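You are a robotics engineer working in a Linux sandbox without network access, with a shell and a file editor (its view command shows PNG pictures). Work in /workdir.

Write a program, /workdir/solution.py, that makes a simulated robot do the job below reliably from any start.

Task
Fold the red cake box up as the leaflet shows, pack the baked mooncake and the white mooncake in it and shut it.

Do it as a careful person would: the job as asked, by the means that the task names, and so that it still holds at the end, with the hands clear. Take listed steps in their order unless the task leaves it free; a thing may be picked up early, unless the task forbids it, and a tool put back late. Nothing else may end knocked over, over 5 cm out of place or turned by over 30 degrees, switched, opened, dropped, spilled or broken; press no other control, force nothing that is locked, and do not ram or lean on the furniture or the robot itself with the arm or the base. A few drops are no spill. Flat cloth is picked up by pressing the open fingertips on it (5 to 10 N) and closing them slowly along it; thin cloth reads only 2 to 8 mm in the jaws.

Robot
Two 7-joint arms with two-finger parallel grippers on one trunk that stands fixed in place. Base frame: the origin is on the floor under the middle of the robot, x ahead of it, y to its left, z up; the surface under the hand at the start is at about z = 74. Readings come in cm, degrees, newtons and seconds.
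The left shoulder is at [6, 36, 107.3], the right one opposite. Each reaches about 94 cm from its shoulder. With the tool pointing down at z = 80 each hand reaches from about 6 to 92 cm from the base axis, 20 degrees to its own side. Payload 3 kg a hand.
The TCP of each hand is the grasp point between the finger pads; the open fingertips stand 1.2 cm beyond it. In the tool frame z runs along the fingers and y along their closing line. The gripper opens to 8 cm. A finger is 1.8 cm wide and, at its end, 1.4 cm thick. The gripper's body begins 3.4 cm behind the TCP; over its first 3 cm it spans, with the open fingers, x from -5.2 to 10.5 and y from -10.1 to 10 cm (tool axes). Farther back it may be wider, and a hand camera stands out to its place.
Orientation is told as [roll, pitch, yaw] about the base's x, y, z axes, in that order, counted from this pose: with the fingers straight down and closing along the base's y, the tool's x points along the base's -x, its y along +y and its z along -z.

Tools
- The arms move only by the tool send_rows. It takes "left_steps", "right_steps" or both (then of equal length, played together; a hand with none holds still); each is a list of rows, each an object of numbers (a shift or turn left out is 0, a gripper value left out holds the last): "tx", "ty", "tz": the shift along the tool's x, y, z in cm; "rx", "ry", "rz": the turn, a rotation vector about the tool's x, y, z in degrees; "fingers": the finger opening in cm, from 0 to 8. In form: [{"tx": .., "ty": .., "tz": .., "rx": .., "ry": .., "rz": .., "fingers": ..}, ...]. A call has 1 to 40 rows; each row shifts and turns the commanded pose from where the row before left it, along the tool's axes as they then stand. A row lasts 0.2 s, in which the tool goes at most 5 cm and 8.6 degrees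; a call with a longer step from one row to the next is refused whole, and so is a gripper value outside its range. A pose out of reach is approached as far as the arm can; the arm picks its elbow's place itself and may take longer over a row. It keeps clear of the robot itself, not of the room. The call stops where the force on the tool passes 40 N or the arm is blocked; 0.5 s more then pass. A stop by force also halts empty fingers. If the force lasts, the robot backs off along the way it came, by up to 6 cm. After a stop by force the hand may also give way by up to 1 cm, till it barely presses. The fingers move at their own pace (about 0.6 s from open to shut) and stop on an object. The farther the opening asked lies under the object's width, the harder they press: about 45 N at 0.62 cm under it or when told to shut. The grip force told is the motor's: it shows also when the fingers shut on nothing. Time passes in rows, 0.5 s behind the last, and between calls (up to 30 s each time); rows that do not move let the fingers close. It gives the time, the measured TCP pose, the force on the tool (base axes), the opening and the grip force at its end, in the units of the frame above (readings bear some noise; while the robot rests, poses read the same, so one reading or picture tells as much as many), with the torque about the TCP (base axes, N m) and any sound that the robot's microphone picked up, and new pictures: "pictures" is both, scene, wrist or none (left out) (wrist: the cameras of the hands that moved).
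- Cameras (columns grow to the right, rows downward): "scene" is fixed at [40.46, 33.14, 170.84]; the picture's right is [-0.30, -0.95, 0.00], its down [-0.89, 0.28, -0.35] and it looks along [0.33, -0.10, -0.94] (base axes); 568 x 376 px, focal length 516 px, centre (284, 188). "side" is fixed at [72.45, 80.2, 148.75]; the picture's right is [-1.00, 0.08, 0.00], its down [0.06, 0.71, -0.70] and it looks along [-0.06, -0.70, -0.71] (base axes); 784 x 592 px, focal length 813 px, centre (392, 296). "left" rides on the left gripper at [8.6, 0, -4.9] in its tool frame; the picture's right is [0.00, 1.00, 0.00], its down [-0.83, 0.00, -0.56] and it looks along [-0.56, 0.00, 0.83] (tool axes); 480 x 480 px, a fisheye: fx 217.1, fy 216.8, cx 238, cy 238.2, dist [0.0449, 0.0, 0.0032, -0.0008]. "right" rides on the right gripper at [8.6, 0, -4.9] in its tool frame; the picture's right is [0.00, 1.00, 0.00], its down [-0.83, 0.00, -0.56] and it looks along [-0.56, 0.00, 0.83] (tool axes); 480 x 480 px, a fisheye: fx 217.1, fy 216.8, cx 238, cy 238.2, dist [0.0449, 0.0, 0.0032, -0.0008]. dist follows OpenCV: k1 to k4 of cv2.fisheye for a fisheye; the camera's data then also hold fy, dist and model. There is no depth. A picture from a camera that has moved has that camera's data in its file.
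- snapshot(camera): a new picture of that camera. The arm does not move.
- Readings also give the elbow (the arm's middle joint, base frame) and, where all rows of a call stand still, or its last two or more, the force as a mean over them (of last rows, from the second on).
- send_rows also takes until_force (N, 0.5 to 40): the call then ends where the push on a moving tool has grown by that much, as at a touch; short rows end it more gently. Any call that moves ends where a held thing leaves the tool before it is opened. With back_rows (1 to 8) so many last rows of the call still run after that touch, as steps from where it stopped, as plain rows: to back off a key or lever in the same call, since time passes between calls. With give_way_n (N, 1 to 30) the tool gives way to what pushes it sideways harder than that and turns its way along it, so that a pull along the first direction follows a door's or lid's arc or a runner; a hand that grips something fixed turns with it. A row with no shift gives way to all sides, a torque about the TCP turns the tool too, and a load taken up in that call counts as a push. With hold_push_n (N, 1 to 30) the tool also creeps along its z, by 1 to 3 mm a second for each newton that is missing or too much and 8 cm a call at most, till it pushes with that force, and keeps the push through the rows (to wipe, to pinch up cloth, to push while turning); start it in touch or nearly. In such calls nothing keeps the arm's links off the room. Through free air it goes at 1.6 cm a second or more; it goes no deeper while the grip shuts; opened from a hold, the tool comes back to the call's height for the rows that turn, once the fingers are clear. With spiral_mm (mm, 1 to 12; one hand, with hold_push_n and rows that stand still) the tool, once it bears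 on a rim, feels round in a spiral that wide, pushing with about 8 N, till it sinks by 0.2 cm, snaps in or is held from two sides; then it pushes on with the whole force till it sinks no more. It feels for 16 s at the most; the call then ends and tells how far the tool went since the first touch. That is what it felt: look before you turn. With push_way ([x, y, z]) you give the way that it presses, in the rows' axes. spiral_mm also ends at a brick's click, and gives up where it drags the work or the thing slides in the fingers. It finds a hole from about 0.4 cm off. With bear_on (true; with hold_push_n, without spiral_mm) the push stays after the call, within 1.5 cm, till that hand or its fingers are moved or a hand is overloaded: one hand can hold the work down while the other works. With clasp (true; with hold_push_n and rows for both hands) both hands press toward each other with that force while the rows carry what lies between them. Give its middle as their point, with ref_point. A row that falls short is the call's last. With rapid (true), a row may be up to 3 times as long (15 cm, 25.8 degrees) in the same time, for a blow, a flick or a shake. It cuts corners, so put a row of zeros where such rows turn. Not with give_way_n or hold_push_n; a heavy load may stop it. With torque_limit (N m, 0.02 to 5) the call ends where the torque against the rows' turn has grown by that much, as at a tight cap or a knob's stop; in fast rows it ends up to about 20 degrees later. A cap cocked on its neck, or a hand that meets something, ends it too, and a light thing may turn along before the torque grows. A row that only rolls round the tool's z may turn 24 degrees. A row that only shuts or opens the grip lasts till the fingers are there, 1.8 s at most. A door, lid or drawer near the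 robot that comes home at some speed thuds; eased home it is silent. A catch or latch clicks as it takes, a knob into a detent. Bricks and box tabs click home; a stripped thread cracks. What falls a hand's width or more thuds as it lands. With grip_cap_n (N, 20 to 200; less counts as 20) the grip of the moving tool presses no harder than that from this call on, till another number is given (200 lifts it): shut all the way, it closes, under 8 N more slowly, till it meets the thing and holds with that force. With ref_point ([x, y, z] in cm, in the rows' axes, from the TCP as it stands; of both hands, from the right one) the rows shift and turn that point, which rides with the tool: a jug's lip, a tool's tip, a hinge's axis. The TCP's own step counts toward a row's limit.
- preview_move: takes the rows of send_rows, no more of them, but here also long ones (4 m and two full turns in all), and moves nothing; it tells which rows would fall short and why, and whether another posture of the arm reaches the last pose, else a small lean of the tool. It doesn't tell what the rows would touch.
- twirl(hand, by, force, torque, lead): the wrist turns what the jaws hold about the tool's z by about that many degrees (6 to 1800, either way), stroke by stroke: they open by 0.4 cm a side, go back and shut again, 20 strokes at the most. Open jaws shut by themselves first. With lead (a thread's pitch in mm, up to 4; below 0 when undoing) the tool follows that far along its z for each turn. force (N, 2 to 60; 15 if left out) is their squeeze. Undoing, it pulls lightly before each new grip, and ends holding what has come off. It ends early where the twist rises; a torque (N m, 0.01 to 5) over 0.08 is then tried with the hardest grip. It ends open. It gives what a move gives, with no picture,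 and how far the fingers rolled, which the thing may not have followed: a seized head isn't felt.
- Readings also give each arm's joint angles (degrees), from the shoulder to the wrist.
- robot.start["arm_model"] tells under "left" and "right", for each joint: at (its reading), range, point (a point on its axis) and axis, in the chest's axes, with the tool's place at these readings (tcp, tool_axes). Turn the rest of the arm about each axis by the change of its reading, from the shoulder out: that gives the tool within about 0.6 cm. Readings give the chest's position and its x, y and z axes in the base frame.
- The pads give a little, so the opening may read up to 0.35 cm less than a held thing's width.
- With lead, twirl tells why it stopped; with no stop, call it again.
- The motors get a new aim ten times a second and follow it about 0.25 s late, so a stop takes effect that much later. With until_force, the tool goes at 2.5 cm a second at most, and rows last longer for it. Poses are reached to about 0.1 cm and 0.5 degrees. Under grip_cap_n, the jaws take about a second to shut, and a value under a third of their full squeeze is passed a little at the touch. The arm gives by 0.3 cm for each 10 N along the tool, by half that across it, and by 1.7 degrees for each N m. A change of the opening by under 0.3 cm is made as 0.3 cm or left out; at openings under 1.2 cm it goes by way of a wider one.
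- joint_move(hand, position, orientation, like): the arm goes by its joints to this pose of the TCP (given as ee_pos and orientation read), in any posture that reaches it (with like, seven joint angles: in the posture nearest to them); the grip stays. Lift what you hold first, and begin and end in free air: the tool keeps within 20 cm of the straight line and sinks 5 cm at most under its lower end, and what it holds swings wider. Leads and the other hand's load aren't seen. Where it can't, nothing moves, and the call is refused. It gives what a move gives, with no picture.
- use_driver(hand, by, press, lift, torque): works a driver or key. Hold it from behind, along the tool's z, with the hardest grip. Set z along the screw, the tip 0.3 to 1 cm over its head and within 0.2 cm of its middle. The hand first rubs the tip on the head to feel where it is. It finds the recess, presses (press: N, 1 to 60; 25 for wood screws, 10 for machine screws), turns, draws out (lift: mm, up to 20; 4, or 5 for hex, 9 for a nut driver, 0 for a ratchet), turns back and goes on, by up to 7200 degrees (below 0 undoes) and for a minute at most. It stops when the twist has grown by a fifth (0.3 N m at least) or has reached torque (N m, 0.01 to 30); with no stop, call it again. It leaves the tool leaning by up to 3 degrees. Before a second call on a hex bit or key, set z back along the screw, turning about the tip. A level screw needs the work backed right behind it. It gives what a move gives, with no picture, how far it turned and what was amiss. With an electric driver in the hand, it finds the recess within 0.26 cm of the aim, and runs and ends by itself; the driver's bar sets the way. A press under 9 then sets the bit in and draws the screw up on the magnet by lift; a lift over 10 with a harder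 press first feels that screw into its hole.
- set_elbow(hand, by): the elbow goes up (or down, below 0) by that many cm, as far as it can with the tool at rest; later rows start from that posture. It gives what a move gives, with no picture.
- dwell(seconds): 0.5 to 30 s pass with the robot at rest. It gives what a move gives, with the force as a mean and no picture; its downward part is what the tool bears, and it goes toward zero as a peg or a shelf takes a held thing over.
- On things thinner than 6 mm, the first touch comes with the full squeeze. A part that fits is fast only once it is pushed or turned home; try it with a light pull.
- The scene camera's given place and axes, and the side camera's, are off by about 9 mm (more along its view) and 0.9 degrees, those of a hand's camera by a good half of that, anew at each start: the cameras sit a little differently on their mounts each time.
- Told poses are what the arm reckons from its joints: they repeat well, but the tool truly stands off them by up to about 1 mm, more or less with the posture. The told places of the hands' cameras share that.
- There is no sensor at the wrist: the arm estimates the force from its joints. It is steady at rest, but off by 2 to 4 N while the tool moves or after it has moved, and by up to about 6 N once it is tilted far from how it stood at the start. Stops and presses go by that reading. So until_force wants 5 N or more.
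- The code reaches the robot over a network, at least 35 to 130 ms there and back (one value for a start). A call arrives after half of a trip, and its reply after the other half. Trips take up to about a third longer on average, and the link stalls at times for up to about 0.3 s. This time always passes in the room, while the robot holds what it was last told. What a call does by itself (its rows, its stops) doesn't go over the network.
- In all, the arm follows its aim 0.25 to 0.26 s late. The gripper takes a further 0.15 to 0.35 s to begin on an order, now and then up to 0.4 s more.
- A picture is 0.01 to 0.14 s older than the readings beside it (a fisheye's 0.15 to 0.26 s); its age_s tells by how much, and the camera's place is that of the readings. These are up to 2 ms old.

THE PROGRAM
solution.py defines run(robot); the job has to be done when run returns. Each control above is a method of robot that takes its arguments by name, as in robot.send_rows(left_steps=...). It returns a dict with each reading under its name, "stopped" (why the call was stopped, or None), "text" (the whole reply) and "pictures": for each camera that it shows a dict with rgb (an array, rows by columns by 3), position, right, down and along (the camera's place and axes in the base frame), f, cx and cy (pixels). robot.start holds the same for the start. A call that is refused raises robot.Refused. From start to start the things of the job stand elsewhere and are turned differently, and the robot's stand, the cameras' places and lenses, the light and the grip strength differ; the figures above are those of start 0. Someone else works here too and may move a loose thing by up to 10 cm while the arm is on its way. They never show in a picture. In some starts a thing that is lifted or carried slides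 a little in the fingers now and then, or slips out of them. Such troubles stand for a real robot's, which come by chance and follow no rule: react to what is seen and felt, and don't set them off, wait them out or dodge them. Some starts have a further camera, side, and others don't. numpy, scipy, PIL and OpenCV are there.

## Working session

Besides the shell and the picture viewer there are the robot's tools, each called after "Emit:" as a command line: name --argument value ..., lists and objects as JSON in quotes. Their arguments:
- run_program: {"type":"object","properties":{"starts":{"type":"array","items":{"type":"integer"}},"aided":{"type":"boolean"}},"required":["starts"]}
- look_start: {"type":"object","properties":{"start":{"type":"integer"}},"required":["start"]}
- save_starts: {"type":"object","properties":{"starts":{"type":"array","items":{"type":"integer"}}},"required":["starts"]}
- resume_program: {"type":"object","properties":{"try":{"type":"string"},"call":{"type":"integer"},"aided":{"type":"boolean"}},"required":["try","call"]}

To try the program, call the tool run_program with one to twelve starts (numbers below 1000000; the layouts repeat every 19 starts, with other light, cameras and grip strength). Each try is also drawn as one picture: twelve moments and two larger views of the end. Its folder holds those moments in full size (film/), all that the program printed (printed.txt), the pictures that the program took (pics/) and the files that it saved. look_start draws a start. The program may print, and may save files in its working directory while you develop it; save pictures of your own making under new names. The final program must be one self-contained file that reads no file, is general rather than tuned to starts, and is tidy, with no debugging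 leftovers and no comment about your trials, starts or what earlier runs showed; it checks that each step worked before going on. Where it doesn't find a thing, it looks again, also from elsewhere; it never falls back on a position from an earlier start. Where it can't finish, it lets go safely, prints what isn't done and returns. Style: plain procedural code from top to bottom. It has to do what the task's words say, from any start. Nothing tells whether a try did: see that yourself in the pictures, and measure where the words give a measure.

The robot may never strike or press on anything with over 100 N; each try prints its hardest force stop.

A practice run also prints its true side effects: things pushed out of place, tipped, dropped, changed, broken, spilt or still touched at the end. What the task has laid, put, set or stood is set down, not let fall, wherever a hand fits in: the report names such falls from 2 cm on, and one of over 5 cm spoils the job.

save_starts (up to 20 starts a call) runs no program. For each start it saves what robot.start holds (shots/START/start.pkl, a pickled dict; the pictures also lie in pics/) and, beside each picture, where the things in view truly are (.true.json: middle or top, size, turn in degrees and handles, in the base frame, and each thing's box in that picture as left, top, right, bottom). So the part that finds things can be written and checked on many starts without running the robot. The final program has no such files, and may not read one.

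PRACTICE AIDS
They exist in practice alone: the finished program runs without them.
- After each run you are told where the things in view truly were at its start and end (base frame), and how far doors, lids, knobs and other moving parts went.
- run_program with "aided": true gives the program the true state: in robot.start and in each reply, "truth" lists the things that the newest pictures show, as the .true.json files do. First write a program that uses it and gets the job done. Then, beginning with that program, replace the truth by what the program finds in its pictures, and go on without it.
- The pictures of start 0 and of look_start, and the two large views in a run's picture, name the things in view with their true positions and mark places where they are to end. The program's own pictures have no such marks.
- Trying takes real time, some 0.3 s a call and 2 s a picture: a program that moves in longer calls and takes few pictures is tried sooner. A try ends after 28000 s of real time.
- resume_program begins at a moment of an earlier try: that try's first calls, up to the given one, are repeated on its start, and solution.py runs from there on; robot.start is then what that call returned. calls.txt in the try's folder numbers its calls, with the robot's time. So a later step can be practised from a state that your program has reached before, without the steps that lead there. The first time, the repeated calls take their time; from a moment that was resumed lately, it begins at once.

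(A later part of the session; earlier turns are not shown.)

```bash
cd /workdir; for f in f1 f2 f3 f4 f6 f9 f10 f14 f16 f18 f19 f20 f21; do echo "#### $f"; cat w/$f.py; done | cut -c1-260 | head -c 29000
```

```text
#### f1

def run(robot):
    begin(robot); c, u, v = S['box']
    edge = np.array([50, -11.0, 74]); n = np.array([0, 1.0, 0])
    move({h: [(np.array([*S['aim'][h][0][:2], 108]), S['aim'][h][1])] for h in HANDS})
    travel('left', np.array([45, 20, 104.]), stance(v), 3)
    travel('right', at(0, -3, 34), stance(-v), 8)
    hold('right', at(-2, 0), stance(-v, v, 25), 8, 8); st('hold')
    p, R = S['aim']['right']
    turn = rot(Z, -4)
    need = 3.0 - (p - c + (turn @ v) * 13.47 + c - edge) @ n
    go('right', [(p + need * n, turn @ R)], step=0.8); st('drag %.1f' % need)
    go('right', [shifted('right', 2 * Z)])
    c, u, v = true_box()
    hold('right', at(-14.7, -10.3), stance(-v, -v, 15), 8, 20); st('holdB')
    H = at(-3.5, -FLOOR_V, 0.15)
    arc = lambda a: pusher(H, v, 22.12, a, 35, 1.8)
    p, R = arc(-2)
    travel('left', p + 2.5 * v, R, 3)
    go('left', [arc(-2)], step=0.6); st('under')
    for a0, a1 in [(-2, 20), (20, 45), (45, 64)]:
        go('left', [arc(a) for a in np.linspace(a0, a1, 9)[1:]]); st('R %d' % a1)
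    snap()
    go('left', [arc(a) for a in np.linspace(64, 0, 20)[1:]]); st('back')
    go('right', [shifted('right', 3.5 * Z - v)], step=0.4); st('released')
    c, u, v = true_box()
    hold('right', at(0, -5.5), stance(-v, -v, 8), 8, 15); st('hold floor')
    H = at(0, FLOOR_V, 0.15)
    arc = lambda a: pusher(H, v, WALL, a, np.interp(a, [20, 80], [35, 20]))
    p, R = S['aim']['left']
    go('left', [(p + v, R, 6), (arc(0)[0] + v, R, 6)], step=1)
    for a0, a1 in [(0, 45), (45, 90), (90, 135), (135, 165)]:
        go('left', [arc(a) for a in np.linspace(a0, a1, 9)[1:]]); st('A %d' % a1)
    H = at(0, -FLOOR_V, 0.15)
    arc = lambda a: pusher(H, -v, WALL, a, np.interp(a, [20, 80], [18, 20]), np.interp(a, [20, 45], [0.9, 1.6]))
    p, R = arc(22)
    travel('right', p - 1.5 * v, R, 6, 7); st('at B')
    for a0, a1 in [(20, 45), (45, 90), (90, 135), (135, 165)]:
        go('right', [arc(a) for a in np.linspace(a0, a1, 9)[1:]]); st('B %d' % a1)
    snap()
    move({h: [pusher(at(0, SIGN[h] * FLOOR_V, 0.15), SIGN[h] * v, WALL, a, 20) for a in np.linspace(160, 65, 14)] for h in HANDS}); st('open')
    move({h: [shifted(h, 10 * Z)] for h in HANDS}); st('up')
    snap()
#### f2

def run(robot):
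    begin(robot)
    fold_ears()
    move({h: [shifted(h, 6 * Z)] for h in HANDS}); st('up')
    snap()
#### f3

def run(robot):
    begin(robot); c, u, v = S['box']; print(c, u)
    go('left', [shifted('left', np.array([0, 16., 4]))])
    grip_wall('right', at(-3.8, -FLOOR_V, 0.15), 88, -u, 20, press=0); st('grip')
    turn = 90 - np.degrees(np.arctan2(u[1], u[0]))
    slide_box('right', np.array([50, -19.0, 74]), turn); st('slid')
    go('right', [shifted('right', -0.4 * Z)], step=0.3); st('pressed')
    snap()
    c, u, v = true_box()
    P = lambda *a: roller(*a, 3.0, v)
    p, R, w = P(19.5, -2.7, 40, 3)
    travel('left', p, R, w)
    go('left', [P(17.0, -2.7, 40, 3)], step=0.8); st('under')
    for k in [(16.5, 0, 40, 3), (15.2, 2.6, 40, 3), (13.3, 4.7, 40, 3), (10.1, 6.3, 40, 3), (7.3, 6.3, 40, 3), (4.5, 6.0, 40, 3)]:
        go('left', [P(*k)], step=0.7); st(str(k))
    snap()
    for k in [(3.6, 5.2, 38, 4.05), (3.4, 4.5, 32, 4.0)]:
        go('left', [P(*k)], step=0.3); st(str(k))
    snap()
    let_go('right'); go('right', [shifted('right', 6 * Z - 8 * u)]); st('free')
    for k in [(3.5, 3.7, 24, 3.6), (4.0, 2.8, 15, 2.9), (4.8, 2.2, 7, 2.0), (5.5, 2.0, 0, 1.3)]:
        go('left', [P(*k)], step=0.3, turn=3); st(str(k))
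    snap()
    go('left', [P(5.65, 2.0, 0, 1.3)[:2] + (0,)] * 6, grip_cap_n=40); st('pinch')
    let_go('left'); st('let go')
    go('left', [shifted('left', 6 * Z + 6 * u)])
    snap()
#### f4

def run(robot):
    begin(robot); c, u, v = true_box(); st('start')
    S['aim']['right'] = measured('right')
    P = lambda *a: roller(*a, 3.0, v)
    for k in [(3.2, 3.0, 15, 3.7), (3.4, 2.0, 7, 3.45), (3.9, 1.3, 0, 2.9), (4.3, 1.1, 0, 2.5), (4.7, 1.1, 0, 2.1), (5.1, 1.1, 0, 1.7), (5.5, 1.1, 0, 1.3)]:
        go('left', [P(*k)] * 3, step=0.3, turn=3, grip_cap_n=200); st(str(k))
    go('left', [P(5.7, 1.1, 0, 1.1)[:2] + (0,)] * 6); st('pinch')
    snap()
    for k in [(5.7, 1.2, 6, 1.1), (5.7, 1.3, 12, 1.1), (5.7, 1.1, 0, 1.1)]:
        go('left', [P(*k)[:2]] * 3, step=0.3, turn=2); st(str(k))
    let_go('left'); st('let go')
    go('left', [shifted('left', 6 * Z + 6 * u)])
    snap()
#### f6

def run(robot):
    begin(robot); c, u, v = true_box(); st('start')
    R = stance(v)
    travel('left', at(5.6, 0, 7.5), R, 0)
    go('left', [(at(5.6, 0, 5.9), R)], step=0.4); st('press'); print({k: x for k, x in S['reply'].items() if k not in ('text', 'truth', 'pictures') and not k.startswith(('left', 'right', 'chest'))})
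    go('left', [shifted('left', 6 * Z), shifted('left', 10 * Z + 20 * u)])
    c, u, v = true_box()
    grip_wall('right', at(-2, -FLOOR_V, 0.15), 90, -u, 0, press=0); st('grip')
    slide_box('right', np.array([59, -11 - WING_V, 74]), -np.degrees(np.arctan2(u[1], u[0]))); st('slid')
    let_go('right'); c, u, v = true_box()
    hold('right', at(-18, -4.5), stance(-v, -v, 8), 6, 15); st('hold lid')
    H = at(WING_U, WING_V, 0.15)
    arc = lambda a: pusher(H, v, SKIRT, a, np.interp(a, [20, 80], [35, 20]), np.interp(a, [60, 120], [1.6, 1.2]))
    p, R = arc(-2)
    travel('left', p + 2 * v, R, 2.5)
    go('left', [arc(-2)], step=0.6); st('under')
    for a0, a1 in [(0, 45), (45, 90), (90, 135), (135, 150), (150, 165), (165, 175)]:
        go('left', [arc(a) for a in np.linspace(a0, a1, 7)[1:]]); st('A %d' % a1)
    H = at(WING_U, -WING_V, 0.15)
    arc = lambda a: pusher(H, -v, SKIRT, a, np.interp(a, [20, 80], [18, 20]), np.interp(a, [20, 45], [0.8, 1.2]))
    p, R = arc(22)
    travel('right', p - 1.5 * v, R, 2.5, 7); st('at B')
    for a0, a1 in [(20, 45), (45, 90), (90, 135), (135, 165)]:
        go('right', [arc(a) for a in np.linspace(a0, a1, 7)[1:]]); st('B %d' % a1)
    snap()
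    move({h: [pusher(at(WING_U, SIGN[h] * WING_V, 0.15), SIGN[h] * v, SKIRT, a, 20, 1.2) for a in np.linspace(160, 75, 12)] for h in HANDS}); st('open')
    move({h: [shifted(h, 10 * Z + SIGN[h] * 4 * v)] for h in HANDS}); st('up')
    snap()
#### f9

def run(robot):
    begin(robot); c, u, v = true_box()
    H = at(WING_U, WING_V, 0.15)
    go('left', [pusher(H, v, SKIRT, a, 20) for a in np.linspace(110, 40, 8)])
    move({h: [shifted(h, 10 * Z + SIGN[h] * 4 * v)] for h in HANDS}); st('up')
    go('left', [shifted('left', np.array([4, 25, 6.]))])
    c, u, v = true_box()
    grip_wall('right', at(0, -FLOOR_V, 0.15), 90, -u, 0, press=0); st('grip')
    slide_box('right', np.array([50, -16., 74]), 45)
    slide_box('right', np.array([42, -16., 74]), 45); st('slid')
    slide_box('right', np.array([37, -16., 74]), 45)
    slide_box('right', np.array([37, -19.2, 74]), 45); st('slid')
    let_go('right'); c, u, v = true_box(); n = -v
    hold('right', at(-18, 4.5), stance(-n, -n, 15), 5, 15); st('hold lid'); arms()
    H = at(WING_U, -WING_V, 0.15)
    arc = lambda a: pusher(H, n, SKIRT, a, np.interp(a, [20, 80], [35, 20]), np.interp(a, [60, 120], [1.6, 1.2]))
    p, R = arc(10)
    travel('left', p + 2 * n, R, 2.5)
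    for a0, a1 in [(10, 90), (90, 135), (135, 150), (150, 165), (165, 175)]:
        if not go('left', [arc(a) for a in np.linspace(a0, a1, 7)[1:]]): st(); arms(); return
        st('A %d' % a1)
    arms()
    H = at(WING_U, WING_V, 0.15)
    arc = lambda a: pusher(H, -n, SKIRT, a, np.interp(a, [20, 80], [18, 20]), np.interp(a, [20, 45], [0.8, 1.2]))
    p, R = arc(35)
    travel('right', p - 1.5 * n, R, 2.5, 7); st('at B')
    for a0, a1 in [(35, 90), (90, 135), (135, 165)]:
        if not go('right', [arc(a) for a in np.linspace(a0, a1, 7)[1:]]): st(); arms(); return
        st('B %d' % a1)
    snap(); arms()
    move({h: [pusher(at(WING_U, -SIGN[h] * WING_V, 0.15), SIGN[h] * n, SKIRT, a, 20, 1.2) for a in np.linspace(160, 75, 12)] for h in HANDS}); st('open')
    move({h: [shifted(h, 10 * Z + SIGN[h] * 4 * n)] for h in HANDS}); st('up')
    snap()
#### f10

def fold(hand, hinge, out, a0, a1, lean0=35, grab0=1.6, tag=''):
    arc = lambda a: pusher(hinge, out, SKIRT, a, np.interp(a, [20, 80], [lean0, 20]), np.interp(a, [20, 60, 120], [grab0, 1.4, 1.2]))
    ok = go(hand, [arc(a) for a in np.linspace(a0, a1, int(abs(a1 - a0) / 8) + 2)[1:]]); st('%s %d' % (tag, a1))
    if not ok: arms()
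    return arc

def run(robot):
    begin(robot); c, u, v = true_box(); n = -v
    go('right', [shifted('right', 1.5 * Z)]); go('right', [shifted('right', 6 * Z - 10 * n)])
    fold('left', at(WING_U, -WING_V, 0.15), n, 165, 80)
    hold('left', at(-18, -4.8), stance(n, n, 8), 5, 15, 7.5); st('hold lid')
    H = at(WING_U, WING_V, 0.15)
    p, R = pusher(H, -n, SKIRT, 35, 18, 0.9)
    travel('right', p - 1.5 * n, R, 2.5, 7); st('at B')
    for a0, a1 in [(35, 90), (90, 135), (135, 175), (175, 80)]: fold('right', H, -n, a0, a1, 18, 0.8, 'B')
    move({h: [shifted(h, 8 * Z)] for h in HANDS}); st('up')
    go('left', [shifted('left', np.array([0, 22, 4.]))])
    c, u, v = true_box()
    grip_wall('right', at(0, -FLOOR_V, 0.15), 90, u, 0, press=0); st('grip')
    slide_box('right', np.array([44, -30., 74]), 30)
    slide_box('right', np.array([52, -35.7, 74]), 60); st('slid')
    let_go('right'); c, u, v = true_box()
    hold('right', at(-12.5, 0), stance(u, u, 15), 7, 15); st('hold lid'); arms()
    H = at(FLAP_U, 0, 0.15)
    p, R = pusher(H, -u, SKIRT, -2, 35, 1.6)
    travel('left', p - 2 * u, R, 5); go('left', [(p, R)], step=0.6); st('under')
    for a0, a1 in [(0, 45), (45, 90), (90, 135), (135, 155), (155, 175)]: fold('left', H, -u, a0, a1, tag='F')
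    snap()
    fold('left', H, -u, 170, 80, tag='F')
    move({h: [shifted(h, 8 * Z + SIGN[h] * -3 * u)] for h in HANDS}); st('up')
    snap()
#### f14

def nudge(out, a, z, lean, across=0.0):
    R = stance(out, out, lean)
    return at(a, across, z) - TIP * R[:, 2] + FINGER_HALF * R[:, 0], R

def lid_pose(b, l, lean, d):
    c, u, v = S['box']
    return pusher(at(-FLOOR_U - WALL * cos(b), 0, 0.15 + WALL * sin(b)), -u, d, b + l, lean, 0)

def run(robot):
    begin(robot); c, u, v = true_box()
    go('right', [shifted('right', 1.5 * Z)])
    c, u, v = true_box()
    hold('right', at(6.4, 0, 4.8), stance(u, u, 45), 8, 20, 7); st('hold wall')
    go('left', [lid_pose(40, 5, 48, 10.5)[:1] + (stance(-u, -u, 48), 6)]); st('at lid')
    for k in [(55, 8, 48, 10), (75, 10, 48, 9), (88, 12, 48, 7), (90, 20, 48, 6), (90, 35, 45, 5.5), (90, 50, 40, 5.5), (90, 58, 35, 5.5)]:
        go('left', [lid_pose(*k)], step=0.6); st(str(k))
        if np.linalg.norm(force('left')) > 20: return
    snap()
    go('right', [shifted('right', 1.0 * Z + 0.3 * u), nudge(u, 7.6, 7.0, 48)], step=0.5); st('off')
    go('left', [lid_pose(90, 67, 35, 5.5)], step=0.4); st('67')
    for k in [(6.0, 7.2), (5.4, 7.2), (4.9, 7.2)]:
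        go('right', [nudge(u, *k, 48)], step=0.5); st('R' + str(k))
    snap()
    for k, r in [((90, 71, 35, 5.5), (5.0, 6.8)), ((90, 75, 35, 5.5), (5.1, 6.6)), ((90, 78, 35, 5.5), (5.3, 6.6))]:
        move({'left': [lid_pose(*k)], 'right': [nudge(u, *r, 48)]}, step=0.3); st(str(k))
    go('right', [nudge(u, 8, 6.8, 48), nudge(u, 8, 4.2, 48), nudge(u, 7.0, 4.2, 48)], step=0.7); st('stop')
    snap()
    for k in [(90, 83, 35, 5.5), (90, 87, 35, 5.5), (90, 90, 35, 5.5), (90, 93, 35, 5.5), (90, 96, 35, 5.5)]:
        go('left', [lid_pose(*k)], step=0.3); st(str(k))
        if np.linalg.norm(force('left')) > 20: break
    for k in [0.3, 0.3, 0.5, 1, 5]:
        go('left', [shifted('left', k * Z)], step=0.5); st('up')
    snap()
#### f16

def nudge(out, a, z, lean, across=0.0):
    R = stance(out, out, lean)
    return at(a, across, z) - TIP * R[:, 2] + FINGER_HALF * R[:, 0], R

def lid_pose(b, l, lean, d):
    c, u, v = S['box']
    return pusher(at(-FLOOR_U - WALL * cos(b), 0, 0.15 + WALL * sin(b)), -u, d, b + l, lean, 0)

def peg(end, side, angle, R, radius=3.3):
    c, u, v = S['box']
    along, normal = end * u * cos(angle) - side * v * sin(angle), end * u * sin(angle) + side * v * cos(angle)
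    gap = CARD / 2 + FINGER_HALF * abs(normal @ u) + 1.8 * abs(normal @ v)
    return at(end * EAR_U, side * FLOOR_V, 3.0) + radius * along + gap * normal - TIP * R[:, 2], R


def flap_pose(l, f, lean=48, r=2.8):
    c, u, v = S['box']
    hinge = np.array([-FLOOR_U + 12.29 * sin(l), 4.97 + 12.29 * cos(l)])
    a = 90 - l - f
    edge = hinge + r * np.array([cos(a), sin(a)]) + (0.15 + 2 * FINGER_HALF * max(0, sin(a + 90 - lean))) * np.array([-sin(a), cos(a)])
    return nudge(u, *edge, lean)

def run(robot):
    begin(robot); c, u, v = true_box()
    hold('right', at(-13.8, 0), stance(u, u, 20), 7, 25); st('hold lid')
    H = at(FLAP_U, 0, 0.15)
    arc = lambda a: pusher(H, -u, SKIRT, a, np.interp(a, [15, 45, 90, 150], [35, 12, 15, 45]), np.interp(a, [0, 20, 75, 100, 135, 170], [1.7, 0.8, 1.5, 1.3, 1.0, 0.3]))
    p, R = arc(-2)
    travel('left', p - 2 * u, R, 5); go('left', [(p, R)], step=0.6)
    for a0, a1 in [(0, 95), (95, 35)]:
        ok = go('left', [arc(a) for a in np.linspace(a0, a1, int(abs(a1 - a0) / 8) + 2)[1:]]); st('F %d' % a1)
    move({h: [shifted(h, 8 * Z + SIGN[h] * -3 * u)] for h in HANDS})
    go('left', [shifted('left', np.array([0, 22, 4.]))])
    c, u, v = true_box()
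    grip_wall('right', at(0, FLOOR_V, 0.15), 90, -u, 0, press=0)
    slide_box('right', np.array([49, -19., 74]), 0)
    let_go('right'); c, u, v = true_box()
    hold('right', at(6.4, 0, 4.8), stance(u, u, 45), 8, 20, 10); st('hold wall')
    R = stance(-u, -u, 5)
    for side in (1, -1):
        travel('left', peg(-1, side, 68, R)[0], R, 0, 8.5)
        go('left', [peg(-1, side, a, R) for a in np.r_[np.linspace(68, 178, 12), np.linspace(170, 75, 8)]] + [(peg(-1, side, 75, R)[0] + 4 * Z, R)]); st('rest')
    p, R = nudge(-u, -22.4, -1.6, 48)
    travel('left', p - 3 * u, R, 6); go('left', [(p, R)], step=0.6)
    go('left', [lid_pose(b, min(b, 10), 48, 10.5) for b in np.linspace(0, 40, 9)], step=0.8); st('40')
    for k in [(55, 8, 48, 10), (75, 10, 48, 9), (88, 12, 48, 7), (90, 20, 48, 6), (90, 33, 45, 5.5)]:
        go('left', [lid_pose(*k)], step=0.6); st(str(k))
        if np.linalg.norm(force('left')) > 20: return
    go('right', [shifted('right', 0.8 * Z), nudge(u, 7.0, 6.5, 45), nudge(u, 7.0, 4.3, 45)], step=0.7); st('stop')
    for k in [(90, 50, 40, 5.5), (90, 65, 35, 5.5)]:
        go('left', [lid_pose(*k)], step=0.6); st(str(k))
    snap()
    go('right', [nudge(u, 10, 4.3, 45), nudge(u, 10, 11.3, 48), flap_pose(64, 35)], step=1.5); st('over flap')
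    for f in (60, 80, 95, 108):
        go('right', [flap_pose(64, f)], step=0.4); st('R %d' % f)
    snap()
    for k, r in [((90, 71, 35, 5.5), (5.2, 6.8)), ((90, 75, 35, 5.5), (5.3, 6.6)), ((90, 78, 35, 5.5), (5.4, 6.6))]:
        move({'left': [lid_pose(*k)], 'right': [nudge(u, *r, 48)]}, step=0.3); st(str(k))
    go('right', [nudge(u, 8, 6.8, 48), nudge(u, 8, 4.3, 48), nudge(u, 7.0, 4.3, 48)], step=0.7); st('stop')
    for k in [(90, 85, 35, 5.5), (90, 90, 35, 5.5), (90, 95, 35, 5.5)]:
        go('left', [lid_pose(*k)], step=0.3); st(str(k))
        if np.linalg.norm(force('left')) > 20: break
    for k in [0.5, 1, 5]:
        go('left', [shifted('left', k * (Z - u))], step=0.5); st('up')
    go('right', [shifted('right', 3 * u + 8 * Z)]); st('R off')
    for i in range(3):
        S['reply'] = robot.dwell(seconds=10); snap(); st('dwell')
#### f18

def nudge(out, a, z, lean, across=0.0):
    R = stance(out, out, lean)
    return at(a, across, z) - TIP * R[:, 2] + FINGER_HALF * R[:, 0], R

def lid_pose(b, l, lean, d):
    c, u, v = S['box']
    return pusher(at(-FLOOR_U - WALL * cos(b), 0, 0.15 + WALL * sin(b)), -u, d, b + l, lean, 0)

def peg(end, side, angle, R, radius=3.3):
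    c, u, v = S['box']
    along, normal = end * u * cos(angle) - side * v * sin(angle), end * u * sin(angle) + side * v * cos(angle)
    gap = CARD / 2 + FINGER_HALF * abs(normal @ u) + 1.8 * abs(normal @ v)
    return at(end * EAR_U, side * FLOOR_V, 3.0) + radius * along + gap * normal - TIP * R[:, 2], R


def flap_pose(l, f, lean=48, r=2.8):
    c, u, v = S['box']
    hinge = np.array([-FLOOR_U + 12.29 * sin(l), 4.97 + 12.29 * cos(l)])
    a = 90 - l - f
    edge = hinge + r * np.array([cos(a), sin(a)]) + (0.15 + 2 * FINGER_HALF * max(0, sin(a + 90 - lean))) * np.array([-sin(a), cos(a)])
    return nudge(u, *edge, lean)


def lift_pose(b, l, lean=48, f=50):
    c, u, v = S['box']
    hinge = at(-FLOOR_U - WALL * cos(b) - 12.29 * cos(b + l), 0, 0.15 + WALL * sin(b) + 12.29 * sin(b + l))
    return pusher(hinge, -u, 2.0, b + l + f, lean, 0)

def run(robot):
    begin(robot); c, u, v = true_box()
    hold('right', at(6.3, 0, 4.8), stance(u, u, 45), 8, 20, 10); st('hold wall')
    R = stance(-u, -u, 5)
    for side in (1, -1):
        travel('left', peg(-1, side, 68, R)[0], R, 0, 8.5)
        go('left', [peg(-1, side, a, R) for a in np.r_[np.linspace(68, 180, 12), 180, 180]]); st('max')
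        go('left', [peg(-1, side, a, R) for a in np.linspace(170, 75, 8)] + [(peg(-1, side, 75, R)[0] + 4 * Z, R)]); st('rest')
    p, R = lift_pose(-2, 0)
    travel('left', p - 3.5 * u, R, 6); go('left', [(p, R)], step=1); st('under')
    for b0, b1 in [(0, 30), (30, 60), (60, 90)]:
        go('left', [lift_pose(b, min(b, 12)) for b in np.linspace(b0, b1, 9)[1:]], step=1.5); st('lift %d' % b1)
    snap()
    go('left', [lift_pose(b, 10) for b in np.linspace(90, 25, 14)[1:]], step=2); st('back')
    go('left', [shifted('left', -8 * u)])
    go('right', [shifted('right', 2 * Z), shifted('right', 8 * Z + 2 * u)]); st('free')
    snap()
    cake = np.array(S['T']['white mooncake']['centre'])
    R = stance([-1, 0, 0])
    p = cake + (1.2 - 0.1) * Z
    travel('right', p + 4 * Z, R, 7.5, 12); go('right', [(p, R)], step=1.5)
    for w in [5.8, 5.5, 6.0, 5.4, 6.0, 5.3, 6.0, 5.2]:
        go('right', [(p, R, w)] * 5); r = S['reply']
        print(w, r['right_grip_width'], r['right_gripper_force'], force('right'), S['T']['white mooncake']['centre'], extra(r))
        if r['right_gripper_force'] > 4: break
    go('right', [(p + 4 * Z, R)], step=1); r = S['reply'] = robot.dwell(seconds=1); snap('right')
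    print(r['right_grip_width'], r['right_gripper_force'], force('right'), S['T']['white mooncake'], extra(r))
#### f19

def nudge(out, a, z, lean, across=0.0):
    R = stance(out, out, lean)
    return at(a, across, z) - TIP * R[:, 2] + FINGER_HALF * R[:, 0], R

def lid_pose(b, l, lean, d):
    c, u, v = S['box']
    return pusher(at(-FLOOR_U - WALL * cos(b), 0, 0.15 + WALL * sin(b)), -u, d, b + l, lean, 0)

def peg(end, side, angle, R, radius=3.3):
    c, u, v = S['box']
    along, normal = end * u * cos(angle) - side * v * sin(angle), end * u * sin(angle) + side * v * cos(angle)
    gap = CARD / 2 + FINGER_HALF * abs(normal @ u) + 1.8 * abs(normal @ v)
    return at(end * EAR_U, side * FLOOR_V, 3.0) + radius * along + gap * normal - TIP * R[:, 2], R


def flap_pose(l, f, lean=48, r=2.8):
    c, u, v = S['box']
    hinge = np.array([-FLOOR_U + 12.29 * sin(l), 4.97 + 12.29 * cos(l)])
    a = 90 - l - f
    edge = hinge + r * np.array([cos(a), sin(a)]) + (0.15 + 2 * FINGER_HALF * max(0, sin(a + 90 - lean))) * np.array([-sin(a), cos(a)])
    return nudge(u, *edge, lean)


def lift_pose(b, l, lean=48, f=50):
    c, u, v = S['box']
    hinge = at(-FLOOR_U - WALL * cos(b) - 12.29 * cos(b + l), 0, 0.15 + WALL * sin(b) + 12.29 * sin(b + l))
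    return pusher(hinge, -u, 2.0, b + l + f, lean, 0)


def cake(name):
    r = S['reply']; t = S['T'][name]
    print('   ', name, t['centre'], t['tilt'], r['right_grip_width'], r['right_gripper_force'], extra(r))

def run(robot):
    begin(robot); c, u, v = true_box(); snap()
    R = stance([-1, 0, 0])
    p = at(-0.17, -3.5, 0.3 + 1.3 + 1.2)
    go('right', [shifted('right', 4 * Z), (p + 8 * Z, R), (p + 0.5 * Z, R)], step=2.5); go('right', [(p, R)], step=0.3); st('set'); snap(); cake('white mooncake')
    go('right', [(p, R, 6.1)] * 4); go('right', [(p + 8 * Z, R)], step=2); snap(); cake('white mooncake')
    m = np.array(S['T']['baked mooncake']['centre'])
    R = stance([-1, 0, 0], [-1, 0, 0], 20)
    p = m + 0.1 * Z - 0.75 * R[:, 2]
    travel('right', p - 4 * R[:, 2], R, 7.5, 12); go('right', [(p, R)], step=1.5)
    for w in [5.8, 5.25]:
        go('right', [(p, R, w)] * 6); cake('baked mooncake')
    go('right', [(p + 4 * Z, R)], step=1); snap('right'); cake('baked mooncake')
    R = stance([-1, 0, 0], [-1, 0, 0], 8)
    p = at(-0.17, 3.5, 0.3 + 1.3 + 0.55) - 0.75 * R[:, 2]
    go('right', [shifted('right', 4 * Z), (p + 8 * Z, R), (p + 0.5 * Z, R)], step=2.5); go('right', [(p - 0.2 * Z, R)], step=0.3); st('set'); snap(); cake('baked mooncake')
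    go('right', [(p, R, 6.1)] * 4); go('right', [(p + 8 * Z, R)], step=2); snap(); cake('baked mooncake')
    c, u, v = true_box()
    hold('right', at(6.8 + 0.6 * cos(30), 0, 4.97 - 0.6 * sin(30) - CARD), stance(u, u, 30), 8, 15, 10); st('hold corner')
    p, R = lift_pose(30, 0)
    travel('left', p, R, 6)
    go('left', [lift_pose(b, 8) for b in np.linspace(30, 75, 9)[1:]], step=1.5); st('75')
    for k in [(80, 10, 48, 10), (88, 12, 48, 7), (90, 20, 48, 6), (90, 30, 45, 5.5)]:
        go('left', [lid_pose(*k)], step=1); st(str(k))
        if np.linalg.norm(force('left')) > 20: return
    go('right', [nudge(u, 6.3, 5.1, 35), nudge(u, 6.85, 4.9, 42), nudge(u, 6.85, 4.3, 45)], step=0.4, turn=4); st('stop')
    for k in [(90, 50, 40, 5.5), (90, 65, 35, 5.5)]:
        go('left', [lid_pose(*k)], step=0.6); st(str(k))
    snap()
    go('right', [nudge(u, 10, 4.3, 45), nudge(u, 10, 11.3, 48), flap_pose(64, 35)], step=1.5); st('over flap')
    for f in (60, 80, 95, 108):
        go('right', [flap_pose(64, f)], step=0.4); st('R %d' % f)
    snap()
    for k, r in [((90, 71, 35, 5.5), (5.2, 6.8)), ((90, 75, 35, 5.5), (5.3, 6.6)), ((90, 78, 35, 5.5), (5.4, 6.6))]:
        move({'left': [lid_pose(*k)], 'right': [nudge(u, *r, 48)]}, step=0.3); st(str(k))
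    go('right', [nudge(u, 8, 6.8, 48), nudge(u, 8, 4.3, 48), nudge(u, 7.0, 4.3, 48)], step=0.7); st('stop')
    for k in [(90, 85, 35, 5.5), (90, 90, 35, 5.5), (90, 95, 35, 5.5)]:
        go('left', [lid_pose(*k)], step=0.3); st(str(k))
        if np.linalg.norm(force('left')) > 20: break
    for k in [0.5, 1, 5]:
        go('left', [shifted('left', k * (Z - u))], step=0.5); st('up')
    go('right', [shifted('right', 3 * u + 8 * Z)]); st('R off')
    for i in range(3):
        S['reply'] = robot.dwell(seconds=10); snap(); st('dwell')
#### f20

def nudge(out, a, z, lean, across=0.0):
    R = stance(out, out, lean)
    return at(a, across, z) - TIP * R[:, 2] + FINGER_HALF * R[:, 0], R

def lid_pose(b, l, lean, d):
    c, u, v = S['box']
    return pusher(at(-FLOOR_U - WALL * cos(b), 0, 0.15 + WALL * sin(b)), -u, d, b + l, lean, 0)

def peg(end, side, angle, R, radius=3.3):
    c, u, v = S['box']
    along, normal = end * u * cos(angle) - side * v * sin(angle), end * u * sin(angle) + side * v * cos(angle)
    gap = CARD / 2 + FINGER_HALF * abs(normal @ u) + 1.8 * abs(normal @ v)
    return at(end * EAR_U, side * FLOOR_V, 3.0) + radius * along + gap * normal - TIP * R[:, 2], R


def flap_pose(l, f, lean=48, r=2.8):
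    c, u, v = S['box']
    hinge = np.array([-FLOOR_U + 12.29 * sin(l), 4.97 + 12.29 * cos(l)])
    a = 90 - l - f
    edge = hinge + r * np.array([cos(a), sin(a)]) + (0.15 + 2 * FINGER_HALF * max(0, sin(a + 90 - lean))) * np.array([-sin(a), cos(a)])
    return nudge(u, *edge, lean)


def lift_pose(b, l, lean=48, f=50):
    c, u, v = S['box']
    hinge = at(-FLOOR_U - WALL * cos(b) - 12.29 * cos(b + l), 0, 0.15 + WALL * sin(b) + 12.29 * sin(b + l))
    return pusher(hinge, -u, 2.0, b + l + f, lean, 0)


def cake(name):
    r = S['reply']; t = S['T'][name]
    print('   ', name, t['centre'], t['tilt'], r['right_grip_width'], r['right_gripper_force'], extra(r))

def run(robot):
    begin(robot); c, u, v = true_box(); snap()
    m = np.array(S['T']['baked mooncake']['centre'])
    R = stance([-1, 0, 0], [-1, 0, 0], 20)
    p = m + 0.1 * Z - 0.75 * R[:, 2]
    travel('right', p - 4 * R[:, 2], R, 7.5, 12); go('right', [(p, R)], step=1.5)
    for w in [5.8, 5.15]:
        go('right', [(p, R, w)] * 6); cake('baked mooncake')
    go('right', [(p + 4 * Z, R)], step=1); snap('right'); cake('baked mooncake')
    R = stance([-1, 0, 0], [-1, 0, 0], 8)
    p = at(-0.17, 3.5, 0.3 + 1.3 + 0.55) - 0.75 * R[:, 2]
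    go('right', [shifted('right', 4 * Z), (p + 8 * Z, R), (p + 0.5 * Z, R)], step=2.5); go('right', [(p - 0.2 * Z, R)], step=0.3); st('set'); snap(); cake('baked mooncake')
    go('right', [(p, R, 6.1)] * 4); go('right', [(p + 8 * Z, R)], step=2); snap(); cake('baked mooncake')
    c, u, v = true_box()
    hold('right', at(6.8 + 0.6 * cos(30), 0, 4.97 - 0.6 * sin(30) - CARD), stance(u, u, 30), 8, 15, 10); st('hold corner')
    def shove(b, l):
        a, z = -FLOOR_U - WALL * cos(b) - 10.6 * cos(b + l) - 0.15 * sin(b + l), 0.15 + WALL * sin(b) + 10.6 * sin(b + l) - 0.15 * cos(b + l)
        return nudge(-u, a + 0.52, z - 6.3, 48)
    p, R = shove(24, 0)
    travel('left', p - 5 * u, R, 6); go('left', [(p, R)], step=1.5)
    for b0, b1 in [(24, 50), (50, 78)]:
        go('left', [shove(b, 6) for b in np.linspace(b0, b1, 7)[1:]], step=1.2); st('shove %d' % b1)
    for k in [(88, 10, 48, 4.8), (90, 20, 48, 5.2), (90, 30, 45, 5.5)]:
        go('left', [lid_pose(*k)], step=1); st(str(k))
        if np.linalg.norm(force('left')) > 20: return
    go('right', [nudge(u, 6.3, 5.1, 35), nudge(u, 6.85, 4.9, 42), nudge(u, 6.85, 4.3, 45)], step=0.4, turn=4); st('stop')
    for k in [(90, 50, 40, 5.5), (90, 65, 35, 5.5)]:
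        go('left', [lid_pose(*k)], step=0.6); st(str(k))
    snap()
    go('right', [nudge(u, 10, 4.3, 45), nudge(u, 10, 11.3, 48), flap_pose(64, 35)], step=1.5); st('over flap')
    for f in (60, 80, 95, 108):
        go('right', [flap_pose(64, f)], step=0.4); st('R %d' % f)
    snap()
    for k, r in [((90, 71, 35, 5.5), (5.2, 6.8)), ((90, 75, 35, 5.5), (5.3, 6.6)), ((90, 78, 35, 5.5), (5.4, 6.6))]:
        move({'left': [lid_pose(*k)], 'right': [nudge(u, *r, 48)]}, step=0.3); st(str(k))
    go('right', [nudge(u, 8, 6.8, 48), nudge(u, 8, 4.3, 48), nudge(u, 7.0, 4.3, 48)], step=0.7); st('stop')
    for k in [(90, 85, 35, 5.5), (90, 90, 35, 5.5), (90, 95, 35, 5.5)]:
        go('left', [lid_pose(*k)], step=0.3); st(str(k))
        if np.linalg.norm(force('left')) > 20: break
    for k in [0.5, 1, 5]:
        go('left', [shifted('left', k * (Z - u))], step=0.5); st('up')
    go('right', [shifted('right', 3 * u + 8 * Z)]); st('R off')
    for i in range(3):
        S['reply'] = robot.dwell(seconds=10); snap(); st('dwell')
#### f21

def nudge(out, a, z, lean, across=0.0):
    R = stance(out, out, lean)
    return at(a, across, z) - TIP * R[:, 2] + FINGER_HALF * R[:, 0], R

def lid_pose(b, l, lean, d):
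    c, u, v = S['box']
    return pusher(at(-FLOOR_U - WALL * cos(b), 0, 0.15 + WALL * sin(b)), -u, d, b + l, lean, 0)

def peg(end, side, angle, R, radius=3.3):
    c, u, v = S['box']
    along, normal = end * u * cos(angle) - side * v * sin(angle), end * u * sin(angle) + side * v * cos(angle)
    gap = CARD / 2 + FINGER_HALF * abs(normal @ u) + 1.8 * abs(normal @ v)
    return at(end * EAR_U, side * FLOOR_V, 3.0) + radius * along + gap * normal - TIP * R[:, 2], R


def flap_pose(l, f, lean=48, r=2.8):
    c, u, v = S['box']
    hinge = np.array([-FLOOR_U + 12.29 * sin(l), 4.97 + 12.29 * cos(l)])
    a = 90 - l - f
    edge = hinge + r * np.array([cos(a), sin(a)]) + (0.15 + 2 * FINGER_HALF * max(0, sin(a + 90 - lean))) * np.array([-sin(a), cos(a)])
    return nudge(u, *edge, lean)


def lift_pose(b, l, lean=48, f=50):
    c, u, v = S['box']
    hinge = at(-FLOOR_U - WALL * cos(b) - 12.29 * cos(b + l), 0, 0.15 + WALL * sin(b) + 12.29 * sin(b + l))
    return pusher(hinge, -u, 2.0, b + l + f, lean, 0)


def run(robot):
    begin(robot); c, u, v = true_box()
    S['box'] = c - 0.2 * u, u, v
    go('left', [lid_pose(90, 69, 35, 5.5)], step=0.4); st('69')
    go('right', [nudge(u, 10, 4.3, 45), nudge(u, 10.5, 9.5, 62)], step=1.5); st('over flap')
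    for k in [(8.6, 9.4), (7.8, 8.7), (7.2, 8.1), (6.6, 7.7), (6.0, 7.5), (5.4, 7.4), (4.9, 7.4), (4.5, 7.4)]:
        go('right', [nudge(u, *k, 62)], step=0.3); st(str(k))
    snap()
    for k, r in [((90, 73, 35, 5.5), (4.6, 7.3)), ((90, 77, 35, 5.5), (4.9, 7.1)), ((90, 80, 35, 5.5), (5.3, 7.0))]:
        move({'left': [lid_pose(*k)], 'right': [nudge(u, *r, 62)]}, step=0.3); st(str(k))
    go('right', [nudge(u, 8, 7.2, 55), nudge(u, 8, 4.3, 45), nudge(u, 7.0, 4.3, 45)], step=0.7); st('stop')
    for k in [(90, 85, 35, 5.5), (90, 90, 35, 5.5), (90, 95, 35, 5.5)]:
        go('left', [lid_pose(*k)], step=0.3); st(str(k))
        if np.linalg.norm(force('left')) > 20: break
    for k in [0.5, 1, 5]:
        go('left', [shifted('left', k * (Z - u))], step=0.5); st('up')
    go('right', [shifted('right', 3 * u + 8 * Z)]); st('R off')
    for i in range(3):
```

```bash
cd /workdir; cat w/f20.py; echo ------; cat w/f21.py; echo -----; cat runs/039_start13/printed.txt | cut -c1-240
```

```text
def nudge(out, a, z, lean, across=0.0):
    R = stance(out, out, lean)
    return at(a, across, z) - TIP * R[:, 2] + FINGER_HALF * R[:, 0], R

def lid_pose(b, l, lean, d):
    c, u, v = S['box']
    return pusher(at(-FLOOR_U - WALL * cos(b), 0, 0.15 + WALL * sin(b)), -u, d, b + l, lean, 0)

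def peg(end, side, angle, R, radius=3.3):
    c, u, v = S['box']
    along, normal = end * u * cos(angle) - side * v * sin(angle), end * u * sin(angle) + side * v * cos(angle)
    gap = CARD / 2 + FINGER_HALF * abs(normal @ u) + 1.8 * abs(normal @ v)
    return at(end * EAR_U, side * FLOOR_V, 3.0) + radius * along + gap * normal - TIP * R[:, 2], R


def flap_pose(l, f, lean=48, r=2.8):
    c, u, v = S['box']
    hinge = np.array([-FLOOR_U + 12.29 * sin(l), 4.97 + 12.29 * cos(l)])
    a = 90 - l - f
    edge = hinge + r * np.array([cos(a), sin(a)]) + (0.15 + 2 * FINGER_HALF * max(0, sin(a + 90 - lean))) * np.array([-sin(a), cos(a)])
    return nudge(u, *edge, lean)


def lift_pose(b, l, lean=48, f=50):
    c, u, v = S['box']
    hinge = at(-FLOOR_U - WALL * cos(b) - 12.29 * cos(b + l), 0, 0.15 + WALL * sin(b) + 12.29 * sin(b + l))
    return pusher(hinge, -u, 2.0, b + l + f, lean, 0)


def cake(name):
    r = S['reply']; t = S['T'][name]
    print('   ', name, t['centre'], t['tilt'], r['right_grip_width'], r['right_gripper_force'], extra(r))

def run(robot):
    begin(robot); c, u, v = true_box(); snap()
    m = np.array(S['T']['baked mooncake']['centre'])
    R = stance([-1, 0, 0], [-1, 0, 0], 20)
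    p = m + 0.1 * Z - 0.75 * R[:, 2]
    travel('right', p - 4 * R[:, 2], R, 7.5, 12); go('right', [(p, R)], step=1.5)
    for w in [5.8, 5.15]:
        go('right', [(p, R, w)] * 6); cake('baked mooncake')
    go('right', [(p + 4 * Z, R)], step=1); snap('right'); cake('baked mooncake')
    R = stance([-1, 0, 0], [-1, 0, 0], 8)
    p = at(-0.17, 3.5, 0.3 + 1.3 + 0.55) - 0.75 * R[:, 2]
    go('right', [shifted('right', 4 * Z), (p + 8 * Z, R), (p + 0.5 * Z, R)], step=2.5); go('right', [(p - 0.2 * Z, R)], step=0.3); st('set'); snap(); cake('baked mooncake')
    go('right', [(p, R, 6.1)] * 4); go('right', [(p + 8 * Z, R)], step=2); snap(); cake('baked mooncake')
    c, u, v = true_box()
    hold('right', at(6.8 + 0.6 * cos(30), 0, 4.97 - 0.6 * sin(30) - CARD), stance(u, u, 30), 8, 15, 10); st('hold corner')
    def shove(b, l):
        a, z = -FLOOR_U - WALL * cos(b) - 10.6 * cos(b + l) - 0.15 * sin(b + l), 0.15 + WALL * sin(b) + 10.6 * sin(b + l) - 0.15 * cos(b + l)
        return nudge(-u, a + 0.52, z - 6.3, 48)
    p, R = shove(24, 0)
    travel('left', p - 5 * u, R, 6); go('left', [(p, R)], step=1.5)
    for b0, b1 in [(24, 50), (50, 78)]:
        go('left', [shove(b, 6) for b in np.linspace(b0, b1, 7)[1:]], step=1.2); st('shove %d' % b1)
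    for k in [(88, 10, 48, 4.8), (90, 20, 48, 5.2), (90, 30, 45, 5.5)]:
        go('left', [lid_pose(*k)], step=1); st(str(k))
        if np.linalg.norm(force('left')) > 20: return
    go('right', [nudge(u, 6.3, 5.1, 35), nudge(u, 6.85, 4.9, 42), nudge(u, 6.85, 4.3, 45)], step=0.4, turn=4); st('stop')
    for k in [(90, 50, 40, 5.5), (90, 65, 35, 5.5)]:
        go('left', [lid_pose(*k)], step=0.6); st(str(k))
    snap()
    go('right', [nudge(u, 10, 4.3, 45), nudge(u, 10, 11.3, 48), flap_pose(64, 35)], step=1.5); st('over flap')
    for f in (60, 80, 95, 108):
        go('right', [flap_pose(64, f)], step=0.4); st('R %d' % f)
    snap()
    for k, r in [((90, 71, 35, 5.5), (5.2, 6.8)), ((90, 75, 35, 5.5), (5.3, 6.6)), ((90, 78, 35, 5.5), (5.4, 6.6))]:
        move({'left': [lid_pose(*k)], 'right': [nudge(u, *r, 48)]}, step=0.3); st(str(k))
    go('right', [nudge(u, 8, 6.8, 48), nudge(u, 8, 4.3, 48), nudge(u, 7.0, 4.3, 48)], step=0.7); st('stop')
    for k in [(90, 85, 35, 5.5), (90, 90, 35, 5.5), (90, 95, 35, 5.5)]:
        go('left', [lid_pose(*k)], step=0.3); st(str(k))
        if np.linalg.norm(force('left')) > 20: break
    for k in [0.5, 1, 5]:
        go('left', [shifted('left', k * (Z - u))], step=0.5); st('up')
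    go('right', [shifted('right', 3 * u + 8 * Z)]); st('R off')
    for i in range(3):
        S['reply'] = robot.dwell(seconds=10); snap(); st('dwell')
------

def nudge(out, a, z, lean, across=0.0):
    R = stance(out, out, lean)
    return at(a, across, z) - TIP * R[:, 2] + FINGER_HALF * R[:, 0], R

def lid_pose(b, l, lean, d):
    c, u, v = S['box']
    return pusher(at(-FLOOR_U - WALL * cos(b), 0, 0.15 + WALL * sin(b)), -u, d, b + l, lean, 0)

def peg(end, side, angle, R, radius=3.3):
    c, u, v = S['box']
    along, normal = end * u * cos(angle) - side * v * sin(angle), end * u * sin(angle) + side * v * cos(angle)
    gap = CARD / 2 + FINGER_HALF * abs(normal @ u) + 1.8 * abs(normal @ v)
    return at(end * EAR_U, side * FLOOR_V, 3.0) + radius * along + gap * normal - TIP * R[:, 2], R


def flap_pose(l, f, lean=48, r=2.8):
    c, u, v = S['box']
    hinge = np.array([-FLOOR_U + 12.29 * sin(l), 4.97 + 12.29 * cos(l)])
    a = 90 - l - f
    edge = hinge + r * np.array([cos(a), sin(a)]) + (0.15 + 2 * FINGER_HALF * max(0, sin(a + 90 - lean))) * np.array([-sin(a), cos(a)])
    return nudge(u, *edge, lean)


def lift_pose(b, l, lean=48, f=50):
    c, u, v = S['box']
    hinge = at(-FLOOR_U - WALL * cos(b) - 12.29 * cos(b + l), 0, 0.15 + WALL * sin(b) + 12.29 * sin(b + l))
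    return pusher(hinge, -u, 2.0, b + l + f, lean, 0)


def run(robot):
    begin(robot); c, u, v = true_box()
    S['box'] = c - 0.2 * u, u, v
    go('left', [lid_pose(90, 69, 35, 5.5)], step=0.4); st('69')
    go('right', [nudge(u, 10, 4.3, 45), nudge(u, 10.5, 9.5, 62)], step=1.5); st('over flap')
    for k in [(8.6, 9.4), (7.8, 8.7), (7.2, 8.1), (6.6, 7.7), (6.0, 7.5), (5.4, 7.4), (4.9, 7.4), (4.5, 7.4)]:
        go('right', [nudge(u, *k, 62)], step=0.3); st(str(k))
    snap()
    for k, r in [((90, 73, 35, 5.5), (4.6, 7.3)), ((90, 77, 35, 5.5), (4.9, 7.1)), ((90, 80, 35, 5.5), (5.3, 7.0))]:
        move({'left': [lid_pose(*k)], 'right': [nudge(u, *r, 62)]}, step=0.3); st(str(k))
    go('right', [nudge(u, 8, 7.2, 55), nudge(u, 8, 4.3, 45), nudge(u, 7.0, 4.3, 45)], step=0.7); st('stop')
    for k in [(90, 85, 35, 5.5), (90, 90, 35, 5.5), (90, 95, 35, 5.5)]:
        go('left', [lid_pose(*k)], step=0.3); st(str(k))
        if np.linalg.norm(force('left')) > 20: break
    for k in [0.5, 1, 5]:
        go('left', [shifted('left', k * (Z - u))], step=0.5); st('up')
    go('right', [shifted('right', 3 * u + 8 * Z)]); st('R off')
    for i in range(3):
        S['reply'] = robot.dwell(seconds=10); snap(); st('dwell')
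-----
69 t451 |l -3.11 -0.01 7.95 F -0 1 2 w6.0 g0 |r 8.37 -0.01 4.60 F 2 -0 -0 w8.0 g0 |box 0.2 -0.1 0.1 y0 t0 bw=90 fw=90 iw=98 lbe=90 llw=98 ls=89 l=69 lf=47 rbe=90 rlw=91 rs=90 wt=81 
over flap t452 |l -3.11 -0.02 7.92 F -0 1 1 w6.0 g0 |r 11.89 0.01 9.26 F 0 -0 -1 w8.0 g0 |box 0.2 -0.1 0.1 y0 t0  
(8.6, 9.4) t454 |l -3.11 -0.03 7.90 F 1 1 1 w6.0 g0 |r 10.01 -0.01 9.16 F 0 -1 -1 w8.0 g0 |box 0.2 -0.1 0.1 y0 t0 l=69 
(7.8, 8.7) t456 |l -3.15 -0.04 7.92 F -0 1 2 w6.0 g0 |r 9.26 0.01 8.46 F 2 -1 0 w8.0 g0 |box 0.2 -0.1 0.1 y0 t0 lf=52 
(7.2, 8.1) t457 |l -3.18 -0.03 7.91 F -1 0 2 w6.0 g0 |r 8.62 0.01 7.78 F 3 -1 -2 w8.0 g0 |box 0.2 -0.1 0.1 y0 t0 lf=66 
(6.6, 7.7) t458 |l -3.19 -0.03 7.91 F -2 0 3 w6.0 g0 |r 8.03 0.02 7.46 F 2 -1 -1 w8.0 g0 |box 0.2 -0.1 0.1 y0 t0 bw=90 lf=76 
(6.0, 7.5) t459 |l -3.23 -0.03 7.92 F -2 -0 3 w6.0 g0 |r 7.52 0.02 7.28 F 4 -2 -2 w8.0 g0 |box 0.2 -0.1 0.1 y0 t0 lf=84 
(5.4, 7.4) t460 |l -3.26 -0.05 7.91 F -3 -0 1 w6.1 g0 |r 6.99 0.01 7.20 F 3 -2 -0 w8.0 g0 |box 0.1 -0.1 0.1 y0 t0 bw=85 lbe=89 l=76 
(4.9, 7.4) t461 |l -3.23 0.00 8.00 F -3 -1 3 w6.1 g0 |r 6.63 -0.00 7.21 F 6 -1 0 w8.0 g0 |box -0.2 -0.1 0.1 y0 t0 lf=85 rbe=89 
(4.5, 7.4) t462 |l -3.29 0.03 8.05 F -4 -1 4 w6.1 g0 |r 6.26 0.06 7.26 F 8 -1 2 w8.0 g0 |box -0.4 0.0 0.1 y0 t0 lf=88 
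(90, 73, 35, 5.5) t463 |l -3.24 0.03 8.05 F -8 -3 11 w6.1 g0 |r 6.32 0.03 7.18 F 8 -0 2 w8.0 g0 |box -0.4 0.0 0.1 y0 t0  
(90, 77, 35, 5.5) t464 |l -3.12 0.01 8.08 F -7 -3 14 w6.1 g0 |r 6.50 0.02 6.86 F 5 -1 0 w8.0 g0 |box -0.4 0.0 0.1 y0 t0 bw=88 l=74 lf=91 
(90, 80, 35, 5.5) t465 |l -2.85 0.04 8.08 F -5 -4 18 w6.1 g0 |r 6.66 -0.02 6.73 F 1 -1 -0 w8.0 g0 |box -0.4 0.0 0.1 y0 t0 bw=90 lbe=90 l=70 lf=94 rbe=90 
stop t468 |l -2.84 0.05 8.08 F -4 -3 18 w6.1 g0 |r 8.37 -0.05 4.52 F -0 -0 -2 w8.0 g0 |box -0.4 0.0 0.1 y0 t0 lf=94 
(90, 85, 35, 5.5) t469 |l -2.82 0.05 8.07 F -9 -6 26 w6.1 g0 |r 8.40 -0.07 4.53 F -0 -0 -1 w8.0 g0 |box -0.4 0.0 0.1 y0 t0  
up t470 |l -3.17 0.06 8.05 F -4 -0 12 w6.1 g0 |r 8.41 -0.04 4.51 F -0 -0 -1 w8.0 g0 |box -0.4 0.0 0.1 y0 t0 bw=86 l=75 lf=88 
up t471 |l -4.12 -0.08 8.39 F 1 -0 1 w6.1 g0 |r 8.45 0.01 4.49 F -0 -0 -1 w8.0 g0 |box -0.5 0.0 0.1 y0 t0 bw=84 lbe=89 l=70 lf=53 rbe=89 
up t474 |l -9.05 -0.02 13.34 F -0 -0 -1 w6.1 g0 |r 8.44 0.02 4.48 F -1 -0 -1 w8.0 g0 |box -0.5 0.0 0.1 y0 t0 bw=58 l=48 
R off t475 |l -9.06 0.05 13.29 F 0 1 -2 w6.1 g0 |r 11.40 -0.05 12.45 F -1 -1 -1 w8.0 g0 |box -0.5 0.0 0.1 y0 t0  
dwell t486 |l -9.06 0.01 13.33 F 1 1 -1 w6.1 g0 |r 11.37 -0.05 12.47 F -0 -2 -1 w8.0 g0 |box -0.5 0.0 0.1 y0 t0  
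dwell t496 |l -9.06 0.01 13.33 F 1 1 -1 w6.1 g0 |r 11.37 -0.05 12.47 F -1 -2 -1 w8.0 g0 |box -0.5 0.0 0.1 y0 t0  
dwell t507 |l -9.06 0.01 13.33 F 1 1 -1 w6.1 g0 |r 11.37 -0.05 12.47 F -1 -2 -1 w8.0 g0 |box -0.5 0.0 0.1 y0 t0  
```

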